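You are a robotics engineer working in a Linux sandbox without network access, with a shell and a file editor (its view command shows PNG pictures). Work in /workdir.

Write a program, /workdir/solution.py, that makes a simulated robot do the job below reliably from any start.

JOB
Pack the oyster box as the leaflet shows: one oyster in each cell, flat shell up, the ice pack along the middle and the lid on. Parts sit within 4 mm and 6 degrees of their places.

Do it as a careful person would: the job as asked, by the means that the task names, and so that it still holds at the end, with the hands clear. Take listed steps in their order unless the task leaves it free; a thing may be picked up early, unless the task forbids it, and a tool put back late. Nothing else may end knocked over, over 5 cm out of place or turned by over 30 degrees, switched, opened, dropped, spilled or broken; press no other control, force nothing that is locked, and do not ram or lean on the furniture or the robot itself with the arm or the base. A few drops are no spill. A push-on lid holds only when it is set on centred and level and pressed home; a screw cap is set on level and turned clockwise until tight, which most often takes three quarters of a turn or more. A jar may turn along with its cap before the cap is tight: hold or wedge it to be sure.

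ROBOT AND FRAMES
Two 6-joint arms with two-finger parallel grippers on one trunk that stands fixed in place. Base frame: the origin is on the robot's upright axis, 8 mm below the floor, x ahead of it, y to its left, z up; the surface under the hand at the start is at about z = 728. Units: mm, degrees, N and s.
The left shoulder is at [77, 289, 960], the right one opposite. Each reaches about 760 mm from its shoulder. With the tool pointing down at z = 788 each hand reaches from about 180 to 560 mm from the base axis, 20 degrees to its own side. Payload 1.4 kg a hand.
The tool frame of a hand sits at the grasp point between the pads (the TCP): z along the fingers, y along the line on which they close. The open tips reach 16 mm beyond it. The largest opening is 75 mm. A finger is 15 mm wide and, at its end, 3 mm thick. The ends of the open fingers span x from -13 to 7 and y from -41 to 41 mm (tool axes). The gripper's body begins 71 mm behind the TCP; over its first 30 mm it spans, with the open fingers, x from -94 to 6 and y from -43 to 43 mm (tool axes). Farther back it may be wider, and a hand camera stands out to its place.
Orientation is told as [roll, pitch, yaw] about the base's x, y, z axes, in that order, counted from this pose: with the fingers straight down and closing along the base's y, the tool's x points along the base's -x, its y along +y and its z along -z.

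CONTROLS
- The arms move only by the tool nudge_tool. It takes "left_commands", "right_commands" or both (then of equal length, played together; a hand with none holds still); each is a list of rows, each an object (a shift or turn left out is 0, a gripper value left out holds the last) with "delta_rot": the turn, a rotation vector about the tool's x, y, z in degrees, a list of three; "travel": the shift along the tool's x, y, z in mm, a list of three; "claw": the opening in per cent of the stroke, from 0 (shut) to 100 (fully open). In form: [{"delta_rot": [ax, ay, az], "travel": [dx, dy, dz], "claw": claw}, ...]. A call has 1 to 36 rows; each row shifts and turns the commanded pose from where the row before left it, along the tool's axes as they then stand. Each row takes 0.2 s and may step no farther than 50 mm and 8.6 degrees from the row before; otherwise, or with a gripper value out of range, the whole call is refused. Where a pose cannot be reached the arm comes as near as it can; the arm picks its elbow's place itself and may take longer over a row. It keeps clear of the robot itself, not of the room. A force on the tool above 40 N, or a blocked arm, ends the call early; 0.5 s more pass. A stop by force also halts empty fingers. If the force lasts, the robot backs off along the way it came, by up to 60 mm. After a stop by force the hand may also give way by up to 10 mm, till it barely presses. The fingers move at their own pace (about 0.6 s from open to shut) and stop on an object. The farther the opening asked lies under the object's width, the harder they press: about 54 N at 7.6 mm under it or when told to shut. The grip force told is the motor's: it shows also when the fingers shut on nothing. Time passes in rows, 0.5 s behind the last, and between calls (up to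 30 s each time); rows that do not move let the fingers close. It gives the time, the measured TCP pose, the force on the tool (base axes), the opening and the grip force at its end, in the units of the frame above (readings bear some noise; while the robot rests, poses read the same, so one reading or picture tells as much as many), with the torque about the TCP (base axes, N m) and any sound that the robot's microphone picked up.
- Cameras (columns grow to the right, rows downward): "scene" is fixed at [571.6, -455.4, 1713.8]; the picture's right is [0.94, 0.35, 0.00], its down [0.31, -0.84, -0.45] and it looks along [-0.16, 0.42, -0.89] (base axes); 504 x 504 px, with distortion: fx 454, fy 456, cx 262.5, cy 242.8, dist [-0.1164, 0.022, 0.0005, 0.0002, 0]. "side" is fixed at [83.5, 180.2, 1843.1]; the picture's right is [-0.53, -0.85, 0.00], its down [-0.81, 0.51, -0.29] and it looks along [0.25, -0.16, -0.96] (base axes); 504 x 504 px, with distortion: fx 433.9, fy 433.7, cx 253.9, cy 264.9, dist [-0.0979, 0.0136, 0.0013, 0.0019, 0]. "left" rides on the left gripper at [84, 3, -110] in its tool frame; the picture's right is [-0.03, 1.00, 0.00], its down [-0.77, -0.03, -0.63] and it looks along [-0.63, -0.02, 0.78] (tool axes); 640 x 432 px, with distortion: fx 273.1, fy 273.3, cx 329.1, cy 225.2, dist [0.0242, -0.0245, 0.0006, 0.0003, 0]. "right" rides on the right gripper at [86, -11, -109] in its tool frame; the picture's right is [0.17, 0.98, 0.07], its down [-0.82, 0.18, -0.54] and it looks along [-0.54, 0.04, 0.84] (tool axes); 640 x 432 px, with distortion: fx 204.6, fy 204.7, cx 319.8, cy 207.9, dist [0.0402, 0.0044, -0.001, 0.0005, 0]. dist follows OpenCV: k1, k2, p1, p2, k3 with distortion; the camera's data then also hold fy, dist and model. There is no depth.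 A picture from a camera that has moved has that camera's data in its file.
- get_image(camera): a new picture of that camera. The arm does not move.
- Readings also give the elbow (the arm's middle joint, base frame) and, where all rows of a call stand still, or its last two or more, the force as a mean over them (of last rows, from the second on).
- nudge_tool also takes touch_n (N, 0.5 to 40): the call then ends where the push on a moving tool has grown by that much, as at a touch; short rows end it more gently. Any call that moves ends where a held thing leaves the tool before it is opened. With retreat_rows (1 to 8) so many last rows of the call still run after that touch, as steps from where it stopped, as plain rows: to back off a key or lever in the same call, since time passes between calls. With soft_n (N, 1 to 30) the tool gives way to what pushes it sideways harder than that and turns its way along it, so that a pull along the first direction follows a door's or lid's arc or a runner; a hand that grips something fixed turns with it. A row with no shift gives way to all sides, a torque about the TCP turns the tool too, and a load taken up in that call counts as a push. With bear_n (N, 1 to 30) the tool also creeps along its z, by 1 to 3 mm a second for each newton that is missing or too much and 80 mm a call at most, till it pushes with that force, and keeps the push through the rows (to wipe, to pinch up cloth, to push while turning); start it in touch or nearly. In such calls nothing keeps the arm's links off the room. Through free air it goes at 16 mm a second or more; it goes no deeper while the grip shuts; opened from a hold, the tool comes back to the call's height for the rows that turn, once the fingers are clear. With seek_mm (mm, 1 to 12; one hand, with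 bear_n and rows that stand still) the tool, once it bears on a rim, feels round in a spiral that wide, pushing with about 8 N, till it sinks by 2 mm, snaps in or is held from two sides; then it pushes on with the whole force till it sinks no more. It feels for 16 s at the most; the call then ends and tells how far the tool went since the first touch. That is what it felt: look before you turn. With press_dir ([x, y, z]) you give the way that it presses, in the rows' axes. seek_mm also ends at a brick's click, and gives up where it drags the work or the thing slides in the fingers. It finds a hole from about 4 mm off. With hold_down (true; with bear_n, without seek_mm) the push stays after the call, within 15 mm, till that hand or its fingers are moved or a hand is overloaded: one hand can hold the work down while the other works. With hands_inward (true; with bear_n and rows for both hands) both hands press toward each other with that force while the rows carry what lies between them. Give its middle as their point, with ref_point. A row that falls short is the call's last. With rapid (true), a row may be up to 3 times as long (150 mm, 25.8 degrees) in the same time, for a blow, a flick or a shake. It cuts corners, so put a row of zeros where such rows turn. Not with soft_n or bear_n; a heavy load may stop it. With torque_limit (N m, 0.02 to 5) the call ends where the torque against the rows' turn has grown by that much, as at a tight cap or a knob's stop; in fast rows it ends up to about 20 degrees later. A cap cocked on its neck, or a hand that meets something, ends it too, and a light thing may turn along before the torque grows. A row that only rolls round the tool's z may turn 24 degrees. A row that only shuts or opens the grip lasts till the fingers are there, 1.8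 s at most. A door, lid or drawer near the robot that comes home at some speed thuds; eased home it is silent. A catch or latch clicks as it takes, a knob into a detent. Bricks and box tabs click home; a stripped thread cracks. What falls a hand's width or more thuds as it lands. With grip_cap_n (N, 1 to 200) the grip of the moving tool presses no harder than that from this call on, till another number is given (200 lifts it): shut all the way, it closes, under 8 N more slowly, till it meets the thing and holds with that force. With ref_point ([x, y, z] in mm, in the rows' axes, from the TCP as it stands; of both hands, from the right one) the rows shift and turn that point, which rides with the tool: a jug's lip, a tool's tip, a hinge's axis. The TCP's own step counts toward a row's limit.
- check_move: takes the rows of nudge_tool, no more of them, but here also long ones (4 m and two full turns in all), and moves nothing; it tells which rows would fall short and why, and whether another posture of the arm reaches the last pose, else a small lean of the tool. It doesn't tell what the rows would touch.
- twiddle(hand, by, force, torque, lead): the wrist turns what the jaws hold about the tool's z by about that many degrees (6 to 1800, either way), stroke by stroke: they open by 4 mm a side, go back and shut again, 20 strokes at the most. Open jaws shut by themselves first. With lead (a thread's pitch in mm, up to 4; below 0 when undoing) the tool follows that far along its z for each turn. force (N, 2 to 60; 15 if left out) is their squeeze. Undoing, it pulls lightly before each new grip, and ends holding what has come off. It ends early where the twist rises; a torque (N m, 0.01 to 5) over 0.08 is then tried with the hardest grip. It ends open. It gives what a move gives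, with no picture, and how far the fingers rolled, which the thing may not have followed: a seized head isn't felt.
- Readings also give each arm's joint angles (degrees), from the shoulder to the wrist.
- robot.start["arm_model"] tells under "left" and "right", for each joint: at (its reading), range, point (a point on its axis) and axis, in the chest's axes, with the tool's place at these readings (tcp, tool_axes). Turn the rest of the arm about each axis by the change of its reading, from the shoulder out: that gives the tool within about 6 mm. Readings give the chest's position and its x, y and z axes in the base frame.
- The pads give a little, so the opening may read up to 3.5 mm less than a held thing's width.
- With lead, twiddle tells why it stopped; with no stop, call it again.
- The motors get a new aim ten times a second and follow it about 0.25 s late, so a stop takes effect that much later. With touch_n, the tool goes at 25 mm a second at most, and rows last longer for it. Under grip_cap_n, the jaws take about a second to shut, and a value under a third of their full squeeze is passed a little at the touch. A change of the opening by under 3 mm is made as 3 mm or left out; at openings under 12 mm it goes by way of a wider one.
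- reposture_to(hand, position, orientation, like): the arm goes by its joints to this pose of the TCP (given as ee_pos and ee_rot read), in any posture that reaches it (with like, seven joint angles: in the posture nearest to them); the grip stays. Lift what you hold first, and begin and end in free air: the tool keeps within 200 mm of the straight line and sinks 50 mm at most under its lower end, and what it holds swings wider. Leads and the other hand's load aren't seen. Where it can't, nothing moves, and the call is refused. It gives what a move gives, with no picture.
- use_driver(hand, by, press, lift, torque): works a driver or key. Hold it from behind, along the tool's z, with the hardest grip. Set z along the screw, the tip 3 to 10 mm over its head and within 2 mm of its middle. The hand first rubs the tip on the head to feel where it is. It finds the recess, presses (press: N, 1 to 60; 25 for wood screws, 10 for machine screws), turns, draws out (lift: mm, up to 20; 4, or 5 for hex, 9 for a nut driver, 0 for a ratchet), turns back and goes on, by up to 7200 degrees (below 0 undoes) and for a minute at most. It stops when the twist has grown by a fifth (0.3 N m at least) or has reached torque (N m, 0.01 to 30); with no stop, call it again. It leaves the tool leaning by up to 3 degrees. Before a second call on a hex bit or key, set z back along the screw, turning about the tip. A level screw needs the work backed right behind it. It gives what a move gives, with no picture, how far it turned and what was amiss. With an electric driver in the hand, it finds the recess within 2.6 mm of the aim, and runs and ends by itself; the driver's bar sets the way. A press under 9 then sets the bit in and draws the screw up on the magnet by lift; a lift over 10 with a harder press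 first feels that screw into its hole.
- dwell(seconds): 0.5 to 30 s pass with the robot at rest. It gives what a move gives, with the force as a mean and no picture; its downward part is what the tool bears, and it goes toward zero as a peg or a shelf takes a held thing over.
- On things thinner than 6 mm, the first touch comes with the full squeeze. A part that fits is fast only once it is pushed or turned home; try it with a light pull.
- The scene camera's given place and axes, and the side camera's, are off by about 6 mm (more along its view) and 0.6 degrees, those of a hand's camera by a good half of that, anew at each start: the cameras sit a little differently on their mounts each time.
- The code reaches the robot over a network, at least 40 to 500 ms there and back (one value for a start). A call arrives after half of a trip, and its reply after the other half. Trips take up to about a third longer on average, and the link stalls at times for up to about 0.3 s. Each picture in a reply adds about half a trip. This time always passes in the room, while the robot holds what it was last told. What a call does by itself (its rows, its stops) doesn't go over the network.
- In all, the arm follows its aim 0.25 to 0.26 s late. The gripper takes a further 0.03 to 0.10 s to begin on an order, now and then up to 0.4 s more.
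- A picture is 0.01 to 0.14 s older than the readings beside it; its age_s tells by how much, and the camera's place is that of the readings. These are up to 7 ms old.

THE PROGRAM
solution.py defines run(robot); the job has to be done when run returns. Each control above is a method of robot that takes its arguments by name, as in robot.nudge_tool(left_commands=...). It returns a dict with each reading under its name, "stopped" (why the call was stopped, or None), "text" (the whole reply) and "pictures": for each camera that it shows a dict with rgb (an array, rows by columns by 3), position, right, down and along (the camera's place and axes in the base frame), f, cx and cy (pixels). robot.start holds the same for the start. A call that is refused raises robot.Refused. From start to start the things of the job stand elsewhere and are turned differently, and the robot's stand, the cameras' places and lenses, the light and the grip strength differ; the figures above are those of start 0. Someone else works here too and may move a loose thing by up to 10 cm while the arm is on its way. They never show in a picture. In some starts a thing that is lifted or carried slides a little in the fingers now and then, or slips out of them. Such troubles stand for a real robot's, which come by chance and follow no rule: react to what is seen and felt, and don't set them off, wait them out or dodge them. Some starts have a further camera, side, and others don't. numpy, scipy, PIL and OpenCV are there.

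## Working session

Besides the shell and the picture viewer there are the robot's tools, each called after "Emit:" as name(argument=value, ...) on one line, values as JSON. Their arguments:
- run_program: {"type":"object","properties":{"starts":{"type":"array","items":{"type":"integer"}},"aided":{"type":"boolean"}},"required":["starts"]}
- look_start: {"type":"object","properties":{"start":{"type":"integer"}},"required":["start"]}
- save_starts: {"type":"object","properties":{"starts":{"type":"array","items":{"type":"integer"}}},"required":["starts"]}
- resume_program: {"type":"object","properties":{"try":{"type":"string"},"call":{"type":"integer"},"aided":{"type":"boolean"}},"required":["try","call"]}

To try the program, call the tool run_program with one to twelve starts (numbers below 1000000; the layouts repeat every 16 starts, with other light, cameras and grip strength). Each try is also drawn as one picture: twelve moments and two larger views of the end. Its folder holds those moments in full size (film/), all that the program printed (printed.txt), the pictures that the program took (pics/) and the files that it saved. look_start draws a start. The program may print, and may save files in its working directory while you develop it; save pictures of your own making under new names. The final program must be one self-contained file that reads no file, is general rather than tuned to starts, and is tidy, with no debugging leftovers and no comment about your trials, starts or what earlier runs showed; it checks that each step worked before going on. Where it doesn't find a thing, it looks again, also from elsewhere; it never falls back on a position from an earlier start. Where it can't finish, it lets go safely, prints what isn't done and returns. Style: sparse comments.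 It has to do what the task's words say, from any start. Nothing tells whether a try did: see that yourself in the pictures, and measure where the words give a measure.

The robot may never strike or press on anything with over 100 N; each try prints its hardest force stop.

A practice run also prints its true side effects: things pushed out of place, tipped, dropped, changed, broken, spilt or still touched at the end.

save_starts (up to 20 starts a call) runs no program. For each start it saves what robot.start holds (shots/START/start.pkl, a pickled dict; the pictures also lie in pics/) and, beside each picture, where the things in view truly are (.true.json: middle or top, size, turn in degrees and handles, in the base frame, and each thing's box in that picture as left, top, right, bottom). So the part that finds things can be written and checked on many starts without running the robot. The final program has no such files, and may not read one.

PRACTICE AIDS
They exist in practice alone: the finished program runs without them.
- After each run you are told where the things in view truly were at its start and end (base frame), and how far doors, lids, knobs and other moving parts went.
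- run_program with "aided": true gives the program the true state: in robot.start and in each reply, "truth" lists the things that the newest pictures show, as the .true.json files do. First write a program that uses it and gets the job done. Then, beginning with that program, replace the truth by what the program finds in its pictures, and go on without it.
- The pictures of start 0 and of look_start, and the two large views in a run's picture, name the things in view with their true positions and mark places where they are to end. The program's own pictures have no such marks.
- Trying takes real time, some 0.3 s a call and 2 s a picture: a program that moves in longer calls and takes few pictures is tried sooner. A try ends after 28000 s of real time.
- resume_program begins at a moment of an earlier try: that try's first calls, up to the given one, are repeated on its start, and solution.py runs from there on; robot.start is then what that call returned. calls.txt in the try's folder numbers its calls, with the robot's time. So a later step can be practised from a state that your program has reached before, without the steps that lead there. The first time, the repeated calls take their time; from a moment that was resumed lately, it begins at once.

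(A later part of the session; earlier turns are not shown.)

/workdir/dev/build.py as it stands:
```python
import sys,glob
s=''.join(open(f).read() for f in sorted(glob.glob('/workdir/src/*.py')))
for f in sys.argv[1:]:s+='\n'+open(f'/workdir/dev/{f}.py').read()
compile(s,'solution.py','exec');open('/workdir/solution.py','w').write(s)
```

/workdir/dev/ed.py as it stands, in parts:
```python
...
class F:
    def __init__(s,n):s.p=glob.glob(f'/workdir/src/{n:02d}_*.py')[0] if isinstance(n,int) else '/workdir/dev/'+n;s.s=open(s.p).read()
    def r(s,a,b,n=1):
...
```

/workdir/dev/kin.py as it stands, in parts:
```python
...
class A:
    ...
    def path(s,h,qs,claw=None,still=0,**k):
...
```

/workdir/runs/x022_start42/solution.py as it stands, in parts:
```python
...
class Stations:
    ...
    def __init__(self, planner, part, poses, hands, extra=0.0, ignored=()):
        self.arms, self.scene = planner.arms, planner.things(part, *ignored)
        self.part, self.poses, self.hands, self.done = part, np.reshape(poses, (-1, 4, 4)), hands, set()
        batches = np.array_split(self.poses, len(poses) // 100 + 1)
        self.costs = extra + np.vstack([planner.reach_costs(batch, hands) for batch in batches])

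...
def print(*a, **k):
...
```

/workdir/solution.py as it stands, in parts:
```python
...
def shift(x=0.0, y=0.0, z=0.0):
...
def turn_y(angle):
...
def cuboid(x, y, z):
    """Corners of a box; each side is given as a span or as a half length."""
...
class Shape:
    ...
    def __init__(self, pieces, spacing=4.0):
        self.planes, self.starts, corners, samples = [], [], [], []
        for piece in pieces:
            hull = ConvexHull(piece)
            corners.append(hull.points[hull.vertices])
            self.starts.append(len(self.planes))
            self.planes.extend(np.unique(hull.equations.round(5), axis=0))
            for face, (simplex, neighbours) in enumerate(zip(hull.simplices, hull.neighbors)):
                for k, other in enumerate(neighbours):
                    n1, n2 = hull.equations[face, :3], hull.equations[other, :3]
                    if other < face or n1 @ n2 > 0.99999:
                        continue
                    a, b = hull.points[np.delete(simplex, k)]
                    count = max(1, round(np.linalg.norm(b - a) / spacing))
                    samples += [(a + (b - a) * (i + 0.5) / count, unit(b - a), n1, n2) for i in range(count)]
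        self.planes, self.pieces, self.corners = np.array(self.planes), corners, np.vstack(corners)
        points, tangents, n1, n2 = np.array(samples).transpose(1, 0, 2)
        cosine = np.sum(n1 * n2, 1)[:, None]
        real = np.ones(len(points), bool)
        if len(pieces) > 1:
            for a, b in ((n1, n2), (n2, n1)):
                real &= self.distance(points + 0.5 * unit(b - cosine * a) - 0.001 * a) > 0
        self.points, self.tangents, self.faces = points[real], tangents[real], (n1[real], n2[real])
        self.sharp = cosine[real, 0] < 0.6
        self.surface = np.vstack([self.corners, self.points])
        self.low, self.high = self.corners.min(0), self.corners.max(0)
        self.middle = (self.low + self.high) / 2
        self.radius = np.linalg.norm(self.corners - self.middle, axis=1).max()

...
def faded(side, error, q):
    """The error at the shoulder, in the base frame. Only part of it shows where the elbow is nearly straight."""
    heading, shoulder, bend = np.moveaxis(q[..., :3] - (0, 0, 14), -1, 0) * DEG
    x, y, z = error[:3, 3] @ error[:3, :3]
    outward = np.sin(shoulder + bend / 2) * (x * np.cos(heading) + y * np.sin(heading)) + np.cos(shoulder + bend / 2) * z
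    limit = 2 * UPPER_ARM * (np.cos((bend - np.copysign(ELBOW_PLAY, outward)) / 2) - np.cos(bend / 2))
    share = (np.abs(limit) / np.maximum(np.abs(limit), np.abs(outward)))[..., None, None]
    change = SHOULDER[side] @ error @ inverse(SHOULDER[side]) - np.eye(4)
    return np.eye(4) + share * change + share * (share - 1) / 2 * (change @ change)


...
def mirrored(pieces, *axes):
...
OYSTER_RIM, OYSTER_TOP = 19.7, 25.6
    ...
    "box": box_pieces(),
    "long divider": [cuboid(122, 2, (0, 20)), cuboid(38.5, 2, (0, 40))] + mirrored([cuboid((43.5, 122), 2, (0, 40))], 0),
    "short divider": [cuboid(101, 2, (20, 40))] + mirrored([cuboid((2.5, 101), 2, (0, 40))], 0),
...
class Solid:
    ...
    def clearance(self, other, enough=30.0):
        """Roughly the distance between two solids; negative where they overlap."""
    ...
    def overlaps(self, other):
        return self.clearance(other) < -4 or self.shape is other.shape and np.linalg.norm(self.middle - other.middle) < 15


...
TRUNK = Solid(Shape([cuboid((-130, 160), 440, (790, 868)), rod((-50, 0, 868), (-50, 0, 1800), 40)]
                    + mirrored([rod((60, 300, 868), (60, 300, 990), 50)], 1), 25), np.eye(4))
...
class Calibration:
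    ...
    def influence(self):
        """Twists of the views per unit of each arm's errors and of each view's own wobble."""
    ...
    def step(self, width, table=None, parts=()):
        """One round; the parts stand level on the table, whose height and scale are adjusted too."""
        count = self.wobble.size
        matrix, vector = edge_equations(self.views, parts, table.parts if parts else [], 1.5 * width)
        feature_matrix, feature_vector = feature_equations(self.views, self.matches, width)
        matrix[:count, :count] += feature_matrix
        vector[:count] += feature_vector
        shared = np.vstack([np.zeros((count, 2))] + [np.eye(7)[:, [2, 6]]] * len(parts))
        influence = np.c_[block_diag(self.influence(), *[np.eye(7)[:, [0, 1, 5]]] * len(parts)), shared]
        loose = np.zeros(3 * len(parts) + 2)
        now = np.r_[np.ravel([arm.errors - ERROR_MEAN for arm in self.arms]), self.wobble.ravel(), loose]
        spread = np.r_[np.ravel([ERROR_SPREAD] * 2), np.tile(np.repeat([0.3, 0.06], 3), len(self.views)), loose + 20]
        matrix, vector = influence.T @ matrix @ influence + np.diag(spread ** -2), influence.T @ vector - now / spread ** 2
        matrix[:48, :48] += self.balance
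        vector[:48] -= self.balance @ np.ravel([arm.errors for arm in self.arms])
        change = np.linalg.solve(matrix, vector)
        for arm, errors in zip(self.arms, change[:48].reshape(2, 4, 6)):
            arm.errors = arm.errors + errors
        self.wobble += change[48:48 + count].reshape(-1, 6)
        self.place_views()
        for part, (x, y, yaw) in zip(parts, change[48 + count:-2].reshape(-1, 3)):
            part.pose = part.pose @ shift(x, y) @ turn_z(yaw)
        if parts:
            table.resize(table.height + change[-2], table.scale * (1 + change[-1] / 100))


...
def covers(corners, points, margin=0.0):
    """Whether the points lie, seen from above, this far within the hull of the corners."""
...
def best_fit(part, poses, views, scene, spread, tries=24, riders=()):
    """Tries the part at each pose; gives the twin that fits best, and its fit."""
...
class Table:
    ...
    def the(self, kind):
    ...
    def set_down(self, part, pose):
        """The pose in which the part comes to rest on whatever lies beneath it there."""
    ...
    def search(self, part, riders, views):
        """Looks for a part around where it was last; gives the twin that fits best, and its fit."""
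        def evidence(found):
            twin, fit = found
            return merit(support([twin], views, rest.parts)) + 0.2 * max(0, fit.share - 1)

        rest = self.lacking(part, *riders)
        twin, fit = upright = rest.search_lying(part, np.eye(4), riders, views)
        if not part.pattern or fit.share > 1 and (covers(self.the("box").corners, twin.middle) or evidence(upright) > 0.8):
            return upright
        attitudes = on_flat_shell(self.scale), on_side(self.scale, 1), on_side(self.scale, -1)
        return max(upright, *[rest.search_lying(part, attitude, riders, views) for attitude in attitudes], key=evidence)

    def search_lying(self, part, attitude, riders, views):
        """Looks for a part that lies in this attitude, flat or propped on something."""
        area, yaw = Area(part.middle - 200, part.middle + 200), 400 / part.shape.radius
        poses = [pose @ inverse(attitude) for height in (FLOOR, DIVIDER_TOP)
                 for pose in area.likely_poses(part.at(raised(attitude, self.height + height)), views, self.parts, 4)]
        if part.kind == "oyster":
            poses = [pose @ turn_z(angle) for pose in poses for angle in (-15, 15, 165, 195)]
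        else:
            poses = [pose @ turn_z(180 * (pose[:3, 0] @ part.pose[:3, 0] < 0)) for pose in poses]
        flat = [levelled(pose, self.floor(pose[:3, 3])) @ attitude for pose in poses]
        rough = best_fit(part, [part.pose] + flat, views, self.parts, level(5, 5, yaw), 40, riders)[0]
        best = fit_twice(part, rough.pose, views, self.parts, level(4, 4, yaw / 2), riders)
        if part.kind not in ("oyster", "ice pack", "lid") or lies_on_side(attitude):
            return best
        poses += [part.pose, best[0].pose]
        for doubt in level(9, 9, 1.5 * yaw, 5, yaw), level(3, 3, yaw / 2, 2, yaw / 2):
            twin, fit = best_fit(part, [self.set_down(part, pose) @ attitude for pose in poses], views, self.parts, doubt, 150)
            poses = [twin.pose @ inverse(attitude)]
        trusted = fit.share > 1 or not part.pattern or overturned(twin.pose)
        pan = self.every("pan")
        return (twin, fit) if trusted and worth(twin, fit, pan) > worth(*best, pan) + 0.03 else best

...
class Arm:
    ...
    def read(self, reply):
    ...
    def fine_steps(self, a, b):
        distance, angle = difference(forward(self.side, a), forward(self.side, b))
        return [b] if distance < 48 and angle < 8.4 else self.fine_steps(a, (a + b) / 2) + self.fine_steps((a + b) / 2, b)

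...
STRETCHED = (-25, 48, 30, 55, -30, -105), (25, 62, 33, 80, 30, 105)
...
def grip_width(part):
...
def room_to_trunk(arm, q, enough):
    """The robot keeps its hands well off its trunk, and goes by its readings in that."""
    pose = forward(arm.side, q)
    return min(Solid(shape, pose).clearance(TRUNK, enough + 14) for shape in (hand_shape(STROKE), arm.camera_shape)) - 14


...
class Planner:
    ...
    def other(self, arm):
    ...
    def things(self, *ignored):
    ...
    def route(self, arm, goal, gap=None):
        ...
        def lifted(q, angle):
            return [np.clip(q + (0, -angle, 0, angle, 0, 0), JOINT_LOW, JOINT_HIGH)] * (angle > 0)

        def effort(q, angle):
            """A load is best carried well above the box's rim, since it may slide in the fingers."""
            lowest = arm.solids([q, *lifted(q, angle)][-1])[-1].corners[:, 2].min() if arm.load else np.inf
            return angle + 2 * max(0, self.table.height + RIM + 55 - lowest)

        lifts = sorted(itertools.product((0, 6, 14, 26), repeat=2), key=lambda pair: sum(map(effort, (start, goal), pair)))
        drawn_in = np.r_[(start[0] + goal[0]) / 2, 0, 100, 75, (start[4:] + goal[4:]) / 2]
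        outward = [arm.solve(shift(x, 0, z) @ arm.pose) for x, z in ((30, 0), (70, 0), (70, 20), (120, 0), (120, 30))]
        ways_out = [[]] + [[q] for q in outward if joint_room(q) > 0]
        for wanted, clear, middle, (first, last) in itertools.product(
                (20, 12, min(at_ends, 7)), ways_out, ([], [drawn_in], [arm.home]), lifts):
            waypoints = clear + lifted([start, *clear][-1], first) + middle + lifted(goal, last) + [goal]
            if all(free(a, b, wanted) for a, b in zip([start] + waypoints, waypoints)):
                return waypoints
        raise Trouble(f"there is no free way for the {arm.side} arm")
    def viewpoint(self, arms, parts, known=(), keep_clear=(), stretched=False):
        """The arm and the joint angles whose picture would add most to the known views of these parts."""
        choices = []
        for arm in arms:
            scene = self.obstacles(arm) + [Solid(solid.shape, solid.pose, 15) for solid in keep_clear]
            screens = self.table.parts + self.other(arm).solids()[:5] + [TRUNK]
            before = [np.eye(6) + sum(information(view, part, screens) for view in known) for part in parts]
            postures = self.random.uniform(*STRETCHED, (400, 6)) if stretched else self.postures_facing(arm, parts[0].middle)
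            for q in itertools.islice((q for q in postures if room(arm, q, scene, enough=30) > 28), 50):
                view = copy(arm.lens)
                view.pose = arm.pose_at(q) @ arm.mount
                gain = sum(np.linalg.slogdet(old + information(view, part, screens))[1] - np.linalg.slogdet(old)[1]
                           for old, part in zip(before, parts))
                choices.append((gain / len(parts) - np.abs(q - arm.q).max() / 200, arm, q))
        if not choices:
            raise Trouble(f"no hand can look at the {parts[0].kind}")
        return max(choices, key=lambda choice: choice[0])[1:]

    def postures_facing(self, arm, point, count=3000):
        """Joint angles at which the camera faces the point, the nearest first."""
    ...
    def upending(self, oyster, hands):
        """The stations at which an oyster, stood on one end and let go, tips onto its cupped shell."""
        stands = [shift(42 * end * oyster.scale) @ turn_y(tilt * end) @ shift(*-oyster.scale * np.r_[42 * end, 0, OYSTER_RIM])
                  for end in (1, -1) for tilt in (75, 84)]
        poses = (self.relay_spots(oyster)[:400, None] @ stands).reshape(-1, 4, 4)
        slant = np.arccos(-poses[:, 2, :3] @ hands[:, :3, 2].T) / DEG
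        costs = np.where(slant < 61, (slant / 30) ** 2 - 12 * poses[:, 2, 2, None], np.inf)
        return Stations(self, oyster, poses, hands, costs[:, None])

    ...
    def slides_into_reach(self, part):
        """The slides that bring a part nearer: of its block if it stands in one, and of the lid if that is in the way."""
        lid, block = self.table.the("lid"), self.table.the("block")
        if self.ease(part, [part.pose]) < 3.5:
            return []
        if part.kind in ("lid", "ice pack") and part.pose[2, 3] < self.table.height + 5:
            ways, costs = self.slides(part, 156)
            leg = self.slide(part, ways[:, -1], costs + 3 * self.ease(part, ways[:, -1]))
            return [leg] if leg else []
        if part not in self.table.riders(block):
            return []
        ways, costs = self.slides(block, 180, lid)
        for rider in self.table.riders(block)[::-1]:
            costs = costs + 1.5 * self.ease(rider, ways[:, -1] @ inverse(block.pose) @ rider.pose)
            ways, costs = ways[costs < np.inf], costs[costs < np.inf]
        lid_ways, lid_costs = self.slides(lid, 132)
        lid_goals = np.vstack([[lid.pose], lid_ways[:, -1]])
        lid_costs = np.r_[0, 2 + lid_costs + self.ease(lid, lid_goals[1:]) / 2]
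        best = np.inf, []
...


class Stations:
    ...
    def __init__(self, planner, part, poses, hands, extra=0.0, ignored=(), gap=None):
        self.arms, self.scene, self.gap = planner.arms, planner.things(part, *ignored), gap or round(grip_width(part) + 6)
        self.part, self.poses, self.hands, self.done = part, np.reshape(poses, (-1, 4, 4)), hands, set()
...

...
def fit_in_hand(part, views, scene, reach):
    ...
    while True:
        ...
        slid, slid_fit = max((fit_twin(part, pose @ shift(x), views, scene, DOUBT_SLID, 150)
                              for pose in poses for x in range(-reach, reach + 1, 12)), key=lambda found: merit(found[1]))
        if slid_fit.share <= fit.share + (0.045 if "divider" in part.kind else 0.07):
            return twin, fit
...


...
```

```bash
cd /workdir/dev; cp -r ../src old/src_052; python3 - <<'E'
import glob,re
def r(n,old,new):
    f=glob.glob(f'/workdir/src/{n:02d}_*.py')[0];s=open(f).read();assert s.count(old)==1,(n,old,s.count(old));open(f,'w').write(s.replace(old,new))
r(1,"self.planes, self.pieces, self.corners = np.array(self.planes), corners, np.vstack(corners)","self.planes, self.corners = np.array(self.planes), np.vstack(corners)")
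r(1,"    outward = np.sin(shoulder + bend / 2) * (x * np.cos(heading) + y * np.sin(heading)) + np.cos(shoulder + bend / 2) * z",
"    outward = (np.sin(shoulder + bend / 2) * (x * np.cos(heading) + y * np.sin(heading))\n               + np.cos(shoulder + bend / 2) * z)")
r(2,'''"long divider": [cuboid(122, 2, (0, 20)), cuboid(38.5, 2, (0, 40))] + mirrored([cuboid((43.5, 122), 2, (0, 40))], 0),''',
'''"long divider": ([cuboid(122, 2, (0, 20)), cuboid(38.5, 2, (0, 40))]\n                     + mirrored([cuboid((43.5, 122), 2, (0, 40))], 0)),''')
r(2,"return self.clearance(other) < -4 or self.shape is other.shape and np.linalg.norm(self.middle - other.middle) < 15",
"return (self.clearance(other) < -4\n                or self.shape is other.shape and np.linalg.norm(self.middle - other.middle) < 15)")
r(5,"matrix, vector = influence.T @ matrix @ influence + np.diag(spread ** -2), influence.T @ vector - now / spread ** 2",
"matrix, vector = (influence.T @ matrix @ influence + np.diag(spread ** -2),\n                          influence.T @ vector - now / spread ** 2)")
r(6,'''fit.share > 1 and (covers(self.the("box").corners, twin.middle) or evidence(upright) > 0.8):''',
'''fit.share > 1 and (covers(self.the("box").corners, twin.middle)\n                                                  or evidence(upright) > 0.8):''')
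r(6,"twin, fit = best_fit(part, [self.set_down(part, pose) @ attitude for pose in poses], views, self.parts, doubt, 150)",
"twin, fit = best_fit(part, [self.set_down(part, pose) @ attitude for pose in poses],\n                                 views, self.parts, doubt, 150)")
r(7,"return [b] if distance < 48 and angle < 8.4 else self.fine_steps(a, (a + b) / 2) + self.fine_steps((a + b) / 2, b)",
"return ([b] if distance < 48 and angle < 8.4\n                else self.fine_steps(a, (a + b) / 2) + self.fine_steps((a + b) / 2, b))")
r(8,".clearance(TRUNK, enough + 14) for shape in (hand",".clearance(TRUNK, enough + 14)\n               for shape in (hand")
r(8,"repeat=2), key=lambda pair: sum(","repeat=2),\n                       key=lambda pair: sum(")
r(8,"postures = self.random.uniform(*STRETCHED, (400, 6)) if stretched else self.postures_facing(arm, parts[0].middle)",
"postures = (self.random.uniform(*STRETCHED, (400, 6)) if stretched\n                        else self.postures_facing(arm, parts[0].middle))")
r(8,"@ turn_y(tilt * end) @ shift(*-oyster.scale * np.r_[42 * end, 0, OYSTER_RIM])\n                  for end","@ turn_y(tilt * end)\n                  @ shift(*-oyster.scale * np.r_[42 * end, 0, OYSTER_RIM]) for end")
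r(8,"of its block if it stands in one, and of the lid if that is in the way.","of its block, if any, and of the lid if that is in the way.")
r(8,"self.arms, self.scene, self.gap = planner.arms, planner.things(part, *ignored), gap or round(grip_width(part) + 6)",
"self.arms, self.scene = planner.arms, planner.things(part, *ignored)\n        self.gap = gap or round(grip_width(part) + 6)")
r(9,"reach + 1, 12)), key=lambda found","reach + 1, 12)),\n                             key=lambda found")
E
python3 build.py; cd ..; awk 'length>120' solution.py | wc -l; python3 - <<'E'
import ast,difflib
a,b=[ast.unparse(ast.parse(open(f).read())).splitlines() for f in ('/workdir/dev/old/solution_052.py','/workdir/solution.py')]
print('\n'.join(l for l in difflib.unified_diff(a,b,lineterm='',n=0)))
import sys;sys.path.insert(0,'/workdir');import solution
E
cp solution.py dev/old/solution_053.py
```

```text
0
--- 
+++ 
@@ -106 +106 @@
-        self.planes, self.pieces, self.corners = (np.array(self.planes), corners, np.vstack(corners))
+        self.planes, self.corners = (np.array(self.planes), np.vstack(corners))
@@ -1514 +1514 @@
-        """The slides that bring a part nearer: of its block if it stands in one, and of the lid if that is in the way."""
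+        """The slides that bring a part nearer: of its block, if any, and of the lid if that is in the way."""
@@ -1545 +1545,2 @@
-        self.arms, self.scene, self.gap = (planner.arms, planner.things(part, *ignored), gap or round(grip_width(part) + 6))
+        self.arms, self.scene = (planner.arms, planner.things(part, *ignored))
+        self.gap = gap or round(grip_width(part) + 6)
```

```bash
cd /workdir; cmp solution.py dev/old/solution_053.py && echo same; ls runs | tail -3; grep -c -i -E "truth|pickle" solution.py
```

```text
same
052_start136
052_start137
x022_start42
0
```

Emit:
run_program(starts=[138,139,140,141,142,143,144,145,146,147,148,149])

```text
start 138: the program ran to its end; ended at 1732 s after 573 calls; force stops 0; side effects: none; picture: runs/053_start138/film.png
truly, at the start (base frame, mm): oyster box middle [491.0, 54.0, 754.0], turned -15.0 degrees; long divider middle [625.0, 291.0, 748.0], turned -102.0 degrees; short divider middle [658.0, 284.0, 748.0], turned 78.0 degrees; short divider middle [691.0, 278.0, 748.0], turned 78.0 degrees; cupped oyster middle [416.0, -187.0, 744.0], turned 61.0 degrees; cupped oyster middle [407.0, -262.0, 744.0], turned 115.0 degrees; cupped oyster middle [355.0, -337.0, 744.0], turned 20.0 degrees; cupped oyster middle [307.0, -143.0, 744.0], turned -141.0 degrees; cupped oyster middle [309.0, -219.0, 744.0], turned -132.0 degrees; cupped oyster middle [273.0, -315.0, 744.0], turned -88.0 degrees; ice pack middle [567.0, -232.0, 731.0], turned -120.0 degrees; box lid middle [476.0, 427.0, 736.0], turned -110.0 degrees; ice pan middle [348.0, -236.0, 731.0], turned -108.0 degrees
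truly, at the end (base frame, mm): oyster box middle [458.0, 57.0, 754.0], turned -14.0 degrees; long divider middle [457.0, 57.0, 746.0], turned 165.0 degrees; short divider middle [420.0, 66.0, 746.0], turned 76.0 degrees; short divider middle [495.0, 47.0, 746.0], turned -104.0 degrees; cupped oyster middle [521.0, -9.0, 739.0], turned 165.0 degrees; cupped oyster middle [445.0, 8.0, 739.0], turned 167.0 degrees; cupped oyster middle [371.0, 29.0, 739.0], turned 167.0 degrees; cupped oyster middle [395.0, 124.0, 739.0], turned 164.0 degrees; cupped oyster middle [470.0, 103.0, 739.0], turned 168.0 degrees; cupped oyster middle [544.0, 83.0, 739.0], turned 165.0 degrees; ice pack middle [456.0, 58.0, 773.0], turned 166.0 degrees; box lid middle [457.0, 56.0, 793.0], turned 166.0 degrees; ice pan middle [348.0, -236.0, 731.0], turned -108.0 degrees; yellow gift tin middle [319.0, -815.0, 749.0], turned -58.0 degrees
Trying again: the right arm was stopped: stopped in row 9 (right hand): the held thing left the tool; the commanded pose is now the measured one.
Trying again: the oyster is not where it was.
Trying again: the oyster is not where it was.
The box is packed and closed.

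start 139: the program ran to its end; ended at 1456 s after 571 calls; force stops 0; side effects: none; picture: runs/053_start139/film.png
truly, at the start (base frame, mm): oyster box middle [489.0, 73.0, 764.0], turned -83.0 degrees; long divider middle [700.0, 356.0, 757.0], turned -102.0 degrees; short divider middle [736.0, 349.0, 757.0], turned 78.0 degrees; short divider middle [772.0, 341.0, 757.0], turned 78.0 degrees; cupped oyster middle [511.0, -173.0, 752.0], turned -99.0 degrees; cupped oyster middle [498.0, -276.0, 752.0], turned 0.0 degrees; cupped oyster middle [469.0, -352.0, 752.0], turned -146.0 degrees; cupped oyster middle [408.0, -156.0, 752.0], turned -70.0 degrees; cupped oyster middle [398.0, -246.0, 752.0], turned 7.0 degrees; cupped oyster middle [364.0, -328.0, 752.0], turned 85.0 degrees; ice pack middle [646.0, -218.0, 738.0], turned -108.0 degrees; box lid middle [555.0, 378.0, 744.0], turned -106.0 degrees; ice pan middle [436.0, -261.0, 738.0], turned -105.0 degrees
truly, at the end (base frame, mm): oyster box middle [450.0, 76.0, 764.0], turned -98.0 degrees; long divider middle [450.0, 76.0, 754.0], turned 81.0 degrees; short divider middle [457.0, 117.0, 754.0], turned -8.0 degrees; short divider middle [444.0, 35.0, 754.0], turned -8.0 degrees; cupped oyster middle [501.0, 70.0, 747.0], turned -98.0 degrees; cupped oyster middle [398.0, 83.0, 747.0], turned -98.0 degrees; cupped oyster middle [488.0, -15.0, 747.0], turned -97.0 degrees; cupped oyster middle [408.0, 168.0, 747.0], turned -98.0 degrees; cupped oyster middle [385.0, 0.0, 747.0], turned -98.0 degrees; cupped oyster middle [517.0, 151.0, 747.0], turned -99.0 degrees; ice pack middle [449.0, 75.0, 783.0], turned -98.0 degrees; box lid middle [451.0, 76.0, 806.0],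 turned 81.0 degrees; ice pan middle [436.0, -261.0, 738.0], turned -105.0 degrees; yellow gift tin middle [337.0, -804.0, 740.0], turned -39.0 degrees
Trying again: the oyster is not where it was.
The box is packed and closed.

start 140: the program ran to its end; ended at 1382 s after 511 calls; force stops 0; side effects: none; picture: runs/053_start140/film.png
truly, at the start (base frame, mm): oyster box middle [350.0, 246.0, 762.0], turned -88.0 degrees; long divider middle [460.0, 588.0, 756.0], turned -107.0 degrees; short divider middle [501.0, 582.0, 756.0], turned 67.0 degrees; short divider middle [533.0, 569.0, 756.0], turned 67.0 degrees; cupped oyster middle [432.0, -9.0, 752.0], turned 88.0 degrees; cupped oyster middle [470.0, -76.0, 752.0], turned 141.0 degrees; cupped oyster middle [471.0, -174.0, 752.0], turned -100.0 degrees; cupped oyster middle [341.0, -42.0, 752.0], turned -119.0 degrees; cupped oyster middle [348.0, -135.0, 752.0], turned 66.0 degrees; cupped oyster middle [356.0, -211.0, 752.0], turned -156.0 degrees; ice pack middle [621.0, -183.0, 738.0], turned 88.0 degrees; box lid middle [235.0, 552.0, 743.0], turned -87.0 degrees; ice pan middle [402.0, -105.0, 738.0], turned -83.0 degrees; divider block middle [501.0, 582.0, 739.0], turned -113.0 degrees
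truly, at the end (base frame, mm): oyster box middle [355.0, 244.0, 762.0], turned -87.0 degrees; long divider middle [355.0, 244.0, 753.0], turned 93.0 degrees; short divider middle [353.0, 283.0, 753.0], turned 3.0 degrees; short divider middle [357.0, 205.0, 753.0], turned 3.0 degrees; cupped oyster middle [400.0, 326.0, 746.0], turned 93.0 degrees; cupped oyster middle [305.0, 242.0, 746.0], turned 93.0 degrees; cupped oyster middle [309.0, 163.0, 746.0], turned 93.0 degrees; cupped oyster middle [407.0, 167.0, 746.0], turned 93.0 degrees; cupped oyster middle [404.0, 247.0, 746.0], turned 92.0 degrees; cupped oyster middle [300.0, 320.0, 746.0], turned 94.0 degrees; ice pack middle [355.0, 244.0, 780.0], turned 93.0 degrees; box lid middle [355.0, 244.0, 801.0], turned 92.0 degrees; divider block middle [500.0, 581.0, 739.0], turned -113.0 degrees; yellow gift tin middle [491.0, -710.0, 740.0], turned 67.0 degrees; ice pan middle [402.0, -105.0, 738.0], turned -83.0 degrees
Trying again: the oyster is not where it was.
The box is packed and closed.

start 141: the program ran to its end; ended at 1196 s after 479 calls; force stops 0; side effects: none; picture: runs/053_start141/film.png
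truly, at the start (base frame, mm): oyster box middle [306.0, 250.0, 754.0], turned 8.0 degrees; long divider middle [317.0, 570.0, 740.0], turned -80.0 degrees; short divider middle [371.0, 572.0, 748.0], turned 103.0 degrees; short divider middle [405.0, 580.0, 748.0], turned 103.0 degrees; cupped oyster middle [399.0, -18.0, 743.0], turned -68.0 degrees; cupped oyster middle [440.0, -67.0, 743.0], turned 129.0 degrees; cupped oyster middle [471.0, -123.0, 743.0], turned -57.0 degrees; cupped oyster middle [309.0, -21.0, 743.0], turned -107.0 degrees; cupped oyster middle [342.0, -105.0, 743.0], turned 27.0 degrees; cupped oyster middle [350.0, -201.0, 743.0], turned 99.0 degrees; ice pack middle [565.0, -28.0, 730.0], turned 95.0 degrees; box lid middle [171.0, 579.0, 735.0], turned -81.0 degrees; ice pan middle [385.0, -90.0, 730.0], turned -68.0 degrees; divider block middle [371.0, 572.0, 731.0], turned -77.0 degrees; leaflet middle [668.0, 237.0, 845.0], turned -72.0 degrees
truly, at the end (base frame, mm): oyster box middle [318.0, 241.0, 754.0], turned 9.0 degrees; long divider middle [318.0, 241.0, 745.0], turned -171.0 degrees; short divider middle [280.0, 235.0, 745.0], turned -81.0 degrees; short divider middle [356.0, 248.0, 745.0], turned -81.0 degrees; cupped oyster middle [404.0, 207.0, 738.0], turned 10.0 degrees; cupped oyster middle [248.0, 180.0, 738.0], turned 8.0 degrees; cupped oyster middle [311.0, 291.0, 738.0], turned 9.0 degrees; cupped oyster middle [325.0, 194.0, 738.0], turned 10.0 degrees; cupped oyster middle [233.0, 278.0, 738.0], turned 9.0 degrees; ice pack middle [318.0, 241.0, 772.0], turned -171.0 degrees; box lid middle [319.0, 241.0, 793.0], turned -171.0 degrees; divider block middle [371.0, 572.0, 731.0], turned -77.0 degrees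; yellow gift tin middle [571.0, -703.0, 732.0], turned 33.0 degrees
The box is packed and closed.

start 142: the program ran to its end; ended at 1326 s after 510 calls; force stops 0; side effects: none; picture: runs/053_start142/film.png
truly, at the start (base frame, mm): oyster box middle [450.0, 105.0, 758.0], turned -139.0 degrees; long divider middle [599.0, 390.0, 751.0], turned -103.0 degrees; short divider middle [635.0, 381.0, 751.0], turned 77.0 degrees; short divider middle [671.0, 373.0, 751.0], turned 77.0 degrees; cupped oyster middle [392.0, -157.0, 746.0], turned 75.0 degrees; cupped oyster middle [377.0, -224.0, 746.0], turned 123.0 degrees; cupped oyster middle [357.0, -314.0, 746.0], turned 86.0 degrees; cupped oyster middle [299.0, -109.0, 746.0], turned 39.0 degrees; cupped oyster middle [280.0, -188.0, 746.0], turned 33.0 degrees; cupped oyster middle [258.0, -267.0, 746.0], turned 27.0 degrees; ice pack middle [575.0, -222.0, 732.0], turned 168.0 degrees; box lid middle [451.0, 437.0, 738.0], turned -99.0 degrees; ice pan middle [322.0, -206.0, 732.0], turned -108.0 degrees; divider block middle [635.0, 381.0, 733.0], turned -103.0 degrees; leaflet middle [763.0, 64.0, 847.0], turned -107.0 degrees
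truly, at the end (base frame, mm): oyster box middle [443.0, 106.0, 758.0], turned -140.0 degrees; long divider middle [443.0, 106.0, 748.0], turned 40.0 degrees; short divider middle [411.0, 78.0, 748.0], turned 130.0 degrees; short divider middle [476.0, 133.0, 748.0], turned 130.0 degrees; cupped oyster middle [475.0, 64.0, 741.0], turned 40.0 degrees; cupped oyster middle [411.0, 11.0, 741.0], turned 40.0 degrees; cupped oyster middle [343.0, 90.0, 741.0], turned 40.0 degrees; cupped oyster middle [409.0, 146.0, 741.0], turned 43.0 degrees; cupped oyster middle [473.0, 201.0, 741.0], turned 40.0 degrees; cupped oyster middle [542.0, 122.0, 741.0], turned 41.0 degrees; ice pack middle [443.0, 106.0, 778.0], turned -140.0 degrees; box lid middle [443.0, 106.0, 800.0], turned -140.0 degrees; ice pan middle [322.0, -206.0, 732.0], turned -108.0 degrees; yellow gift tin middle [218.0, -757.0, 733.0], turned -15.0 degrees; divider block middle [632.0, 377.0, 733.0], turned -104.0 degrees
Trying again: the lid is not where it was.
The box is packed and closed.

start 143: the program ran to its end; ended at 1230 s after 464 calls; force stops 0; side effects: none; picture: runs/053_start143/film.png
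truly, at the start (base frame, mm): oyster box middle [329.0, 237.0, 746.0], turned -168.0 degrees; long divider middle [387.0, 578.0, 740.0], turned -102.0 degrees; short divider middle [425.0, 559.0, 740.0], turned 83.0 degrees; short divider middle [458.0, 555.0, 740.0], turned 83.0 degrees; cupped oyster middle [371.0, 43.0, 736.0], turned -156.0 degrees; cupped oyster middle [394.0, -47.0, 736.0], turned 27.0 degrees; cupped oyster middle [413.0, -163.0, 736.0], turned -143.0 degrees; cupped oyster middle [287.0, 10.0, 736.0], turned -42.0 degrees; cupped oyster middle [291.0, -82.0, 736.0], turned 6.0 degrees; cupped oyster middle [320.0, -149.0, 736.0], turned -72.0 degrees; ice pack middle [631.0, -110.0, 722.0], turned 2.0 degrees; box lid middle [208.0, 511.0, 728.0], turned -72.0 degrees; ice pan middle [350.0, -62.0, 722.0], turned -78.0 degrees; divider block middle [425.0, 559.0, 723.0], turned -97.0 degrees; leaflet middle [605.0, 198.0, 838.0], turned -77.0 degrees
truly, at the end (base frame, mm): oyster box middle [321.0, 238.0, 746.0], turned -166.0 degrees; long divider middle [321.0, 238.0, 737.0], turned -166.0 degrees; short divider middle [283.0, 228.0, 737.0], turned -76.0 degrees; short divider middle [359.0, 247.0, 737.0], turned -76.0 degrees; cupped oyster middle [309.0, 287.0, 731.0], turned 14.0 degrees; cupped oyster middle [409.0, 210.0, 731.0], turned 15.0 degrees; cupped oyster middle [256.0, 171.0, 731.0], turned 14.0 degrees; cupped oyster middle [332.0, 189.0, 731.0], turned 13.0 degrees; cupped oyster middle [386.0, 305.0, 731.0], turned 15.0 degrees; cupped oyster middle [232.0, 267.0, 731.0], turned 14.0 degrees; ice pack middle [321.0, 237.0, 764.0], turned 14.0 degrees; box lid middle [321.0, 238.0, 785.0], turned -166.0 degrees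; divider block middle [422.0, 559.0, 723.0], turned -99.0 degrees; yellow gift tin middle [546.0, -631.0, 725.0], turned -6.0 degrees
Trying again: the right hand came down on something.
The box is packed and closed.

start 144: the program ran to its end; ended at 1462 s after 575 calls; force stops 0; side effects: none; picture: runs/053_start144/film.png
truly, at the start (base frame, mm): oyster box middle [394.0, 88.0, 763.0], turned 166.0 degrees; long divider middle [554.0, 348.0, 757.0], turned -101.0 degrees; short divider middle [590.0, 341.0, 757.0], turned 79.0 degrees; short divider middle [625.0, 334.0, 757.0], turned 79.0 degrees; cupped oyster middle [371.0, -134.0, 752.0], turned 101.0 degrees; cupped oyster middle [352.0, -214.0, 752.0], turned 51.0 degrees; cupped oyster middle [311.0, -285.0, 752.0], turned 19.0 degrees; cupped oyster middle [283.0, -98.0, 752.0], turned 19.0 degrees; cupped oyster middle [249.0, -181.0, 752.0], turned 19.0 degrees; cupped oyster middle [227.0, -263.0, 752.0], turned -131.0 degrees; ice pack middle [560.0, -279.0, 737.0], turned 97.0 degrees; box lid middle [406.0, 375.0, 743.0], turned -104.0 degrees; ice pan middle [302.0, -196.0, 738.0], turned -110.0 degrees; divider block middle [590.0, 341.0, 739.0], turned -101.0 degrees
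truly, at the end (base frame, mm): oyster box middle [390.0, 97.0, 763.0], turned 166.0 degrees; long divider middle [390.0, 96.0, 754.0], turned 166.0 degrees; short divider middle [430.0, 86.0, 754.0], turned -104.0 degrees; short divider middle [349.0, 107.0, 754.0], turned 76.0 degrees; cupped oyster middle [457.0, 25.0, 747.0], turned 165.0 degrees; cupped oyster middle [378.0, 47.0, 747.0], turned 165.0 degrees; cupped oyster middle [295.0, 66.0, 747.0], turned 166.0 degrees; cupped oyster middle [322.0, 170.0, 747.0], turned 166.0 degrees; ice pack middle [389.0, 96.0, 783.0], turned 166.0 degrees; box lid middle [389.0, 98.0, 805.0], turned 166.0 degrees; ice pan middle [302.0, -196.0, 738.0], turned -110.0 degrees; divider block middle [591.0, 341.0, 739.0], turned -102.0 degrees; yellow gift tin middle [187.0, -786.0, 739.0], turned -13.0 degrees
The box is packed and closed.

start 145: the program ran to its end; ended at 1531 s after 628 calls; force stops 0; side effects: none; picture: runs/053_start145/film.png
truly, at the start (base frame, mm): oyster box middle [472.0, 80.0, 755.0], turned -178.0 degrees; long divider middle [629.0, 352.0, 748.0], turned -104.0 degrees; short divider middle [666.0, 343.0, 748.0], turned 76.0 degrees; short divider middle [702.0, 333.0, 748.0], turned 76.0 degrees; cupped oyster middle [429.0, -122.0, 743.0], turned -162.0 degrees; cupped oyster middle [411.0, -224.0, 743.0], turned -82.0 degrees; cupped oyster middle [389.0, -297.0, 743.0], turned -66.0 degrees; cupped oyster middle [330.0, -128.0, 743.0], turned -102.0 degrees; cupped oyster middle [307.0, -205.0, 743.0], turned 81.0 degrees; cupped oyster middle [277.0, -294.0, 743.0], turned -83.0 degrees; ice pack middle [571.0, -294.0, 728.0], turned -74.0 degrees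; box lid middle [467.0, 395.0, 734.0], turned -103.0 degrees; ice pan middle [364.0, -206.0, 728.0], turned -102.0 degrees
truly, at the end (base frame, mm): oyster box middle [445.0, 109.0, 755.0], turned 167.0 degrees; long divider middle [445.0, 109.0, 745.0], turned 167.0 degrees; short divider middle [487.0, 99.0, 745.0], turned -103.0 degrees; short divider middle [403.0, 118.0, 745.0], turned 77.0 degrees; cupped oyster middle [542.0, 142.0, 738.0], turned -12.0 degrees; cupped oyster middle [517.0, 33.0, 738.0], turned -14.0 degrees; cupped oyster middle [432.0, 53.0, 738.0], turned -16.0 degrees; cupped oyster middle [458.0, 161.0, 738.0], turned -14.0 degrees; cupped oyster middle [373.0, 182.0, 738.0], turned -13.0 degrees; cupped oyster middle [348.0, 75.0, 738.0], turned -13.0 degrees; ice pack middle [444.0, 111.0, 775.0], turned -13.0 degrees; box lid middle [446.0, 110.0, 798.0], turned 167.0 degrees; ice pan middle [364.0, -206.0, 728.0], turned -102.0 degrees; yellow gift tin middle [301.0, -831.0, 729.0], turned -71.0 degrees
The box is packed and closed.

start 146: the program ran to its end; ended at 1518 s after 595 calls; force stops 0; side effects: none; picture: runs/053_start146/film.png
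truly, at the start (base frame, mm): oyster box middle [419.0, 125.0, 761.0], turned -91.0 degrees; long divider middle [624.0, 442.0, 747.0], turned -92.0 degrees; short divider middle [672.0, 441.0, 755.0], turned 88.0 degrees; short divider middle [708.0, 440.0, 755.0], turned 88.0 degrees; cupped oyster middle [481.0, -124.0, 751.0], turned -123.0 degrees; cupped oyster middle [460.0, -200.0, 751.0], turned -147.0 degrees; cupped oyster middle [439.0, -289.0, 751.0], turned 120.0 degrees; cupped oyster middle [378.0, -96.0, 751.0], turned -180.0 degrees; cupped oyster middle [361.0, -176.0, 751.0], turned 105.0 degrees; cupped oyster middle [326.0, -279.0, 751.0], turned -160.0 degrees; ice pack middle [702.0, -209.0, 736.0], turned -121.0 degrees; box lid middle [464.0, 415.0, 742.0], turned -81.0 degrees; ice pan middle [393.0, -201.0, 737.0], turned -103.0 degrees; yellow gift tin middle [302.0, -829.0, 738.0], turned -65.0 degrees
truly, at the end (base frame, mm): oyster box middle [413.0, 126.0, 761.0], turned -92.0 degrees; long divider middle [413.0, 125.0, 752.0], turned -92.0 degrees; short divider middle [412.0, 85.0, 752.0], turned 178.0 degrees; short divider middle [415.0, 166.0, 752.0], turned 178.0 degrees; cupped oyster middle [462.0, 42.0, 746.0], turned -92.0 degrees; cupped oyster middle [363.0, 128.0, 746.0], turned -93.0 degrees; cupped oyster middle [465.0, 203.0, 746.0], turned -92.0 degrees; cupped oyster middle [463.0, 125.0, 746.0], turned -92.0 degrees; cupped oyster middle [364.0, 209.0, 746.0], turned -92.0 degrees; cupped oyster middle [360.0, 46.0, 746.0], turned -91.0 degrees; ice pack middle [414.0, 124.0, 780.0], turned -92.0 degrees; box lid middle [413.0, 125.0, 802.0], turned 88.0 degrees; ice pan middle [393.0, -201.0, 737.0],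 turned -103.0 degrees; yellow gift tin middle [302.0, -829.0, 738.0], turned -65.0 degrees; divider block middle [668.0, 440.0, 738.0], turned -92.0 degrees
Trying again: the block is not where it was.
The box is packed and closed.

start 147: the program ran to its end; ended at 1112 s after 410 calls; force stops 0; side effects: none; picture: runs/053_start147/film.png
truly, at the start (base frame, mm): oyster box middle [343.0, 253.0, 746.0], turned -168.0 degrees; long divider middle [375.0, 563.0, 739.0], turned -84.0 degrees; short divider middle [410.0, 566.0, 739.0], turned 96.0 degrees; short divider middle [445.0, 570.0, 739.0], turned 96.0 degrees; cupped oyster middle [399.0, 33.0, 735.0], turned -57.0 degrees; cupped oyster middle [403.0, -29.0, 735.0], turned -80.0 degrees; cupped oyster middle [414.0, -124.0, 735.0], turned -100.0 degrees; cupped oyster middle [291.0, 24.0, 735.0], turned 146.0 degrees; cupped oyster middle [318.0, -83.0, 735.0], turned -72.0 degrees; cupped oyster middle [327.0, -149.0, 735.0], turned 134.0 degrees; ice pack middle [590.0, -35.0, 721.0], turned 111.0 degrees; box lid middle [215.0, 547.0, 727.0], turned -83.0 degrees; yellow gift tin middle [483.0, -639.0, 723.0], turned 37.0 degrees; leaflet middle [643.0, 342.0, 836.0], turned -79.0 degrees; ice pan middle [360.0, -56.0, 721.0], turned -76.0 degrees; divider block middle [410.0, 566.0, 722.0], turned -84.0 degrees
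truly, at the end (base frame, mm): oyster box middle [346.0, 258.0, 746.0], turned -166.0 degrees; long divider middle [345.0, 258.0, 736.0], turned -166.0 degrees; short divider middle [307.0, 248.0, 736.0], turned -76.0 degrees; short divider middle [385.0, 268.0, 736.0], turned -76.0 degrees; cupped oyster middle [358.0, 209.0, 730.0], turned -166.0 degrees; cupped oyster middle [412.0, 327.0, 730.0], turned -167.0 degrees; cupped oyster middle [437.0, 229.0, 730.0], turned -164.0 degrees; cupped oyster middle [255.0, 288.0, 730.0], turned -165.0 degrees; cupped oyster middle [279.0, 190.0, 730.0], turned -165.0 degrees; cupped oyster middle [332.0, 307.0, 730.0], turned -165.0 degrees; ice pack middle [343.0, 256.0, 765.0], turned -166.0 degrees; box lid middle [346.0, 257.0, 786.0], turned -166.0 degrees; divider block middle [411.0, 566.0, 722.0], turned -84.0 degrees; yellow gift tin middle [483.0, -639.0, 723.0], turned 37.0 degrees; leaflet middle [643.0, 342.0, 836.0], turned -79.0 degrees
The box is packed and closed.

start 148: the program ran to its end; ended at 1455 s after 572 calls; force stops 0; side effects: none; picture: runs/053_start148/film.png
truly, at the start (base frame, mm): oyster box middle [476.0, 128.0, 750.0], turned -7.0 degrees; long divider middle [574.0, 465.0, 744.0], turned -89.0 degrees; short divider middle [610.0, 465.0, 744.0], turned 91.0 degrees; short divider middle [646.0, 465.0, 744.0], turned 91.0 degrees; cupped oyster middle [525.0, -121.0, 738.0], turned 18.0 degrees; cupped oyster middle [495.0, -184.0, 738.0], turned 62.0 degrees; cupped oyster middle [500.0, -266.0, 738.0], turned -12.0 degrees; cupped oyster middle [412.0, -92.0, 738.0], turned 41.0 degrees; cupped oyster middle [394.0, -162.0, 738.0], turned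 -163.0 degrees; cupped oyster middle [377.0, -255.0, 738.0], turned -89.0 degrees; ice pack middle [728.0, -130.0, 725.0], turned 160.0 degrees; box lid middle [425.0, 452.0, 731.0], turned 91.0 degrees; ice pan middle [447.0, -173.0, 724.0], turned -102.0 degrees; divider block middle [610.0, 465.0, 726.0], turned -89.0 degrees
truly, at the end (base frame, mm): oyster box middle [476.0, 141.0, 750.0], turned -6.0 degrees; long divider middle [476.0, 141.0, 741.0], turned 174.0 degrees; short divider middle [435.0, 145.0, 741.0], turned 84.0 degrees; short divider middle [517.0, 137.0, 741.0], turned 84.0 degrees; cupped oyster middle [562.0, 183.0, 734.0], turned -6.0 degrees; cupped oyster middle [552.0, 82.0, 734.0], turned -7.0 degrees; cupped oyster middle [400.0, 200.0, 734.0], turned -6.0 degrees; cupped oyster middle [480.0, 193.0, 734.0], turned -6.0 degrees; cupped oyster middle [388.0, 98.0, 734.0], turned -9.0 degrees; ice pack middle [474.0, 143.0, 769.0], turned 174.0 degrees; box lid middle [475.0, 140.0, 791.0], turned -6.0 degrees; yellow gift tin middle [453.0, -725.0, 727.0], turned 18.0 degrees; divider block middle [611.0, 463.0, 726.0], turned -90.0 degrees; ice pan middle [447.0, -173.0, 724.0], turned -102.0 degrees
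Trying again: the oyster is not where it was.
The box is packed and closed.

start 149: the program ran to its end; ended at 1441 s after 535 calls; force stops 0; side effects: none; picture: runs/053_start149/film.png
truly, at the start (base frame, mm): oyster box middle [350.0, 322.0, 761.0], turned 99.0 degrees; long divider middle [341.0, 602.0, 755.0], turned -89.0 degrees; short divider middle [375.0, 603.0, 755.0], turned 91.0 degrees; short divider middle [409.0, 604.0, 755.0], turned 91.0 degrees; cupped oyster middle [366.0, 39.0, 750.0], turned -77.0 degrees; cupped oyster middle [397.0, -47.0, 750.0], turned 81.0 degrees; cupped oyster middle [430.0, -99.0, 750.0], turned -91.0 degrees; cupped oyster middle [277.0, 23.0, 750.0], turned -161.0 degrees; cupped oyster middle [290.0, -67.0, 750.0], turned -18.0 degrees; cupped oyster middle [327.0, -158.0, 750.0], turned -134.0 degrees; ice pack middle [663.0, -4.0, 737.0], turned -133.0 degrees; box lid middle [148.0, 596.0, 742.0], turned -71.0 degrees; divider block middle [375.0, 603.0, 738.0], turned -89.0 degrees; leaflet middle [623.0, 453.0, 853.0], turned -73.0 degrees; yellow gift tin middle [459.0, -599.0, 740.0], turned 8.0 degrees; ice pan middle [344.0, -51.0, 737.0], turned -74.0 degrees
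truly, at the end (base frame, mm): oyster box middle [345.0, 319.0, 761.0], turned 98.0 degrees; long divider middle [344.0, 319.0, 752.0], turned 98.0 degrees; short divider middle [339.0, 357.0, 752.0], turned 8.0 degrees; short divider middle [350.0, 281.0, 752.0], turned 8.0 degrees; cupped oyster middle [392.0, 325.0, 745.0], turned -82.0 degrees; cupped oyster middle [287.0, 389.0, 745.0], turned -81.0 degrees; cupped oyster middle [382.0, 402.0, 745.0], turned -80.0 degrees; cupped oyster middle [297.0, 311.0, 745.0], turned -82.0 degrees; cupped oyster middle [308.0, 236.0, 745.0], turned -81.0 degrees; cupped oyster middle [404.0, 250.0, 745.0], turned -82.0 degrees; ice pack middle [344.0, 319.0, 779.0], turned 99.0 degrees; box lid middle [345.0, 320.0, 799.0], turned 98.0 degrees; divider block middle [376.0, 603.0, 738.0], turned -89.0 degrees; yellow gift tin middle [459.0, -599.0, 740.0], turned 8.0 degrees; leaflet middle [623.0, 453.0, 853.0], turned -73.0 degrees; blue gift box left inner wall middle [517.0, -756.0, 729.0], turned to 0.0 degrees (shut 90.0, open 0.0)
truly, parts that move: blue gift box left inner wall turns from 90 (shut) to 0 (open) degrees: 0 at the start, 0 to 0 on the way, 0 at the end; blue gift box left wall top turns from 90 (shut) to 0 (open) degrees: 0 at the start, 0 to 0 on the way, 0 at the end
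Trying again: the ice pack is not where it was.
The box is packed and closed.
```

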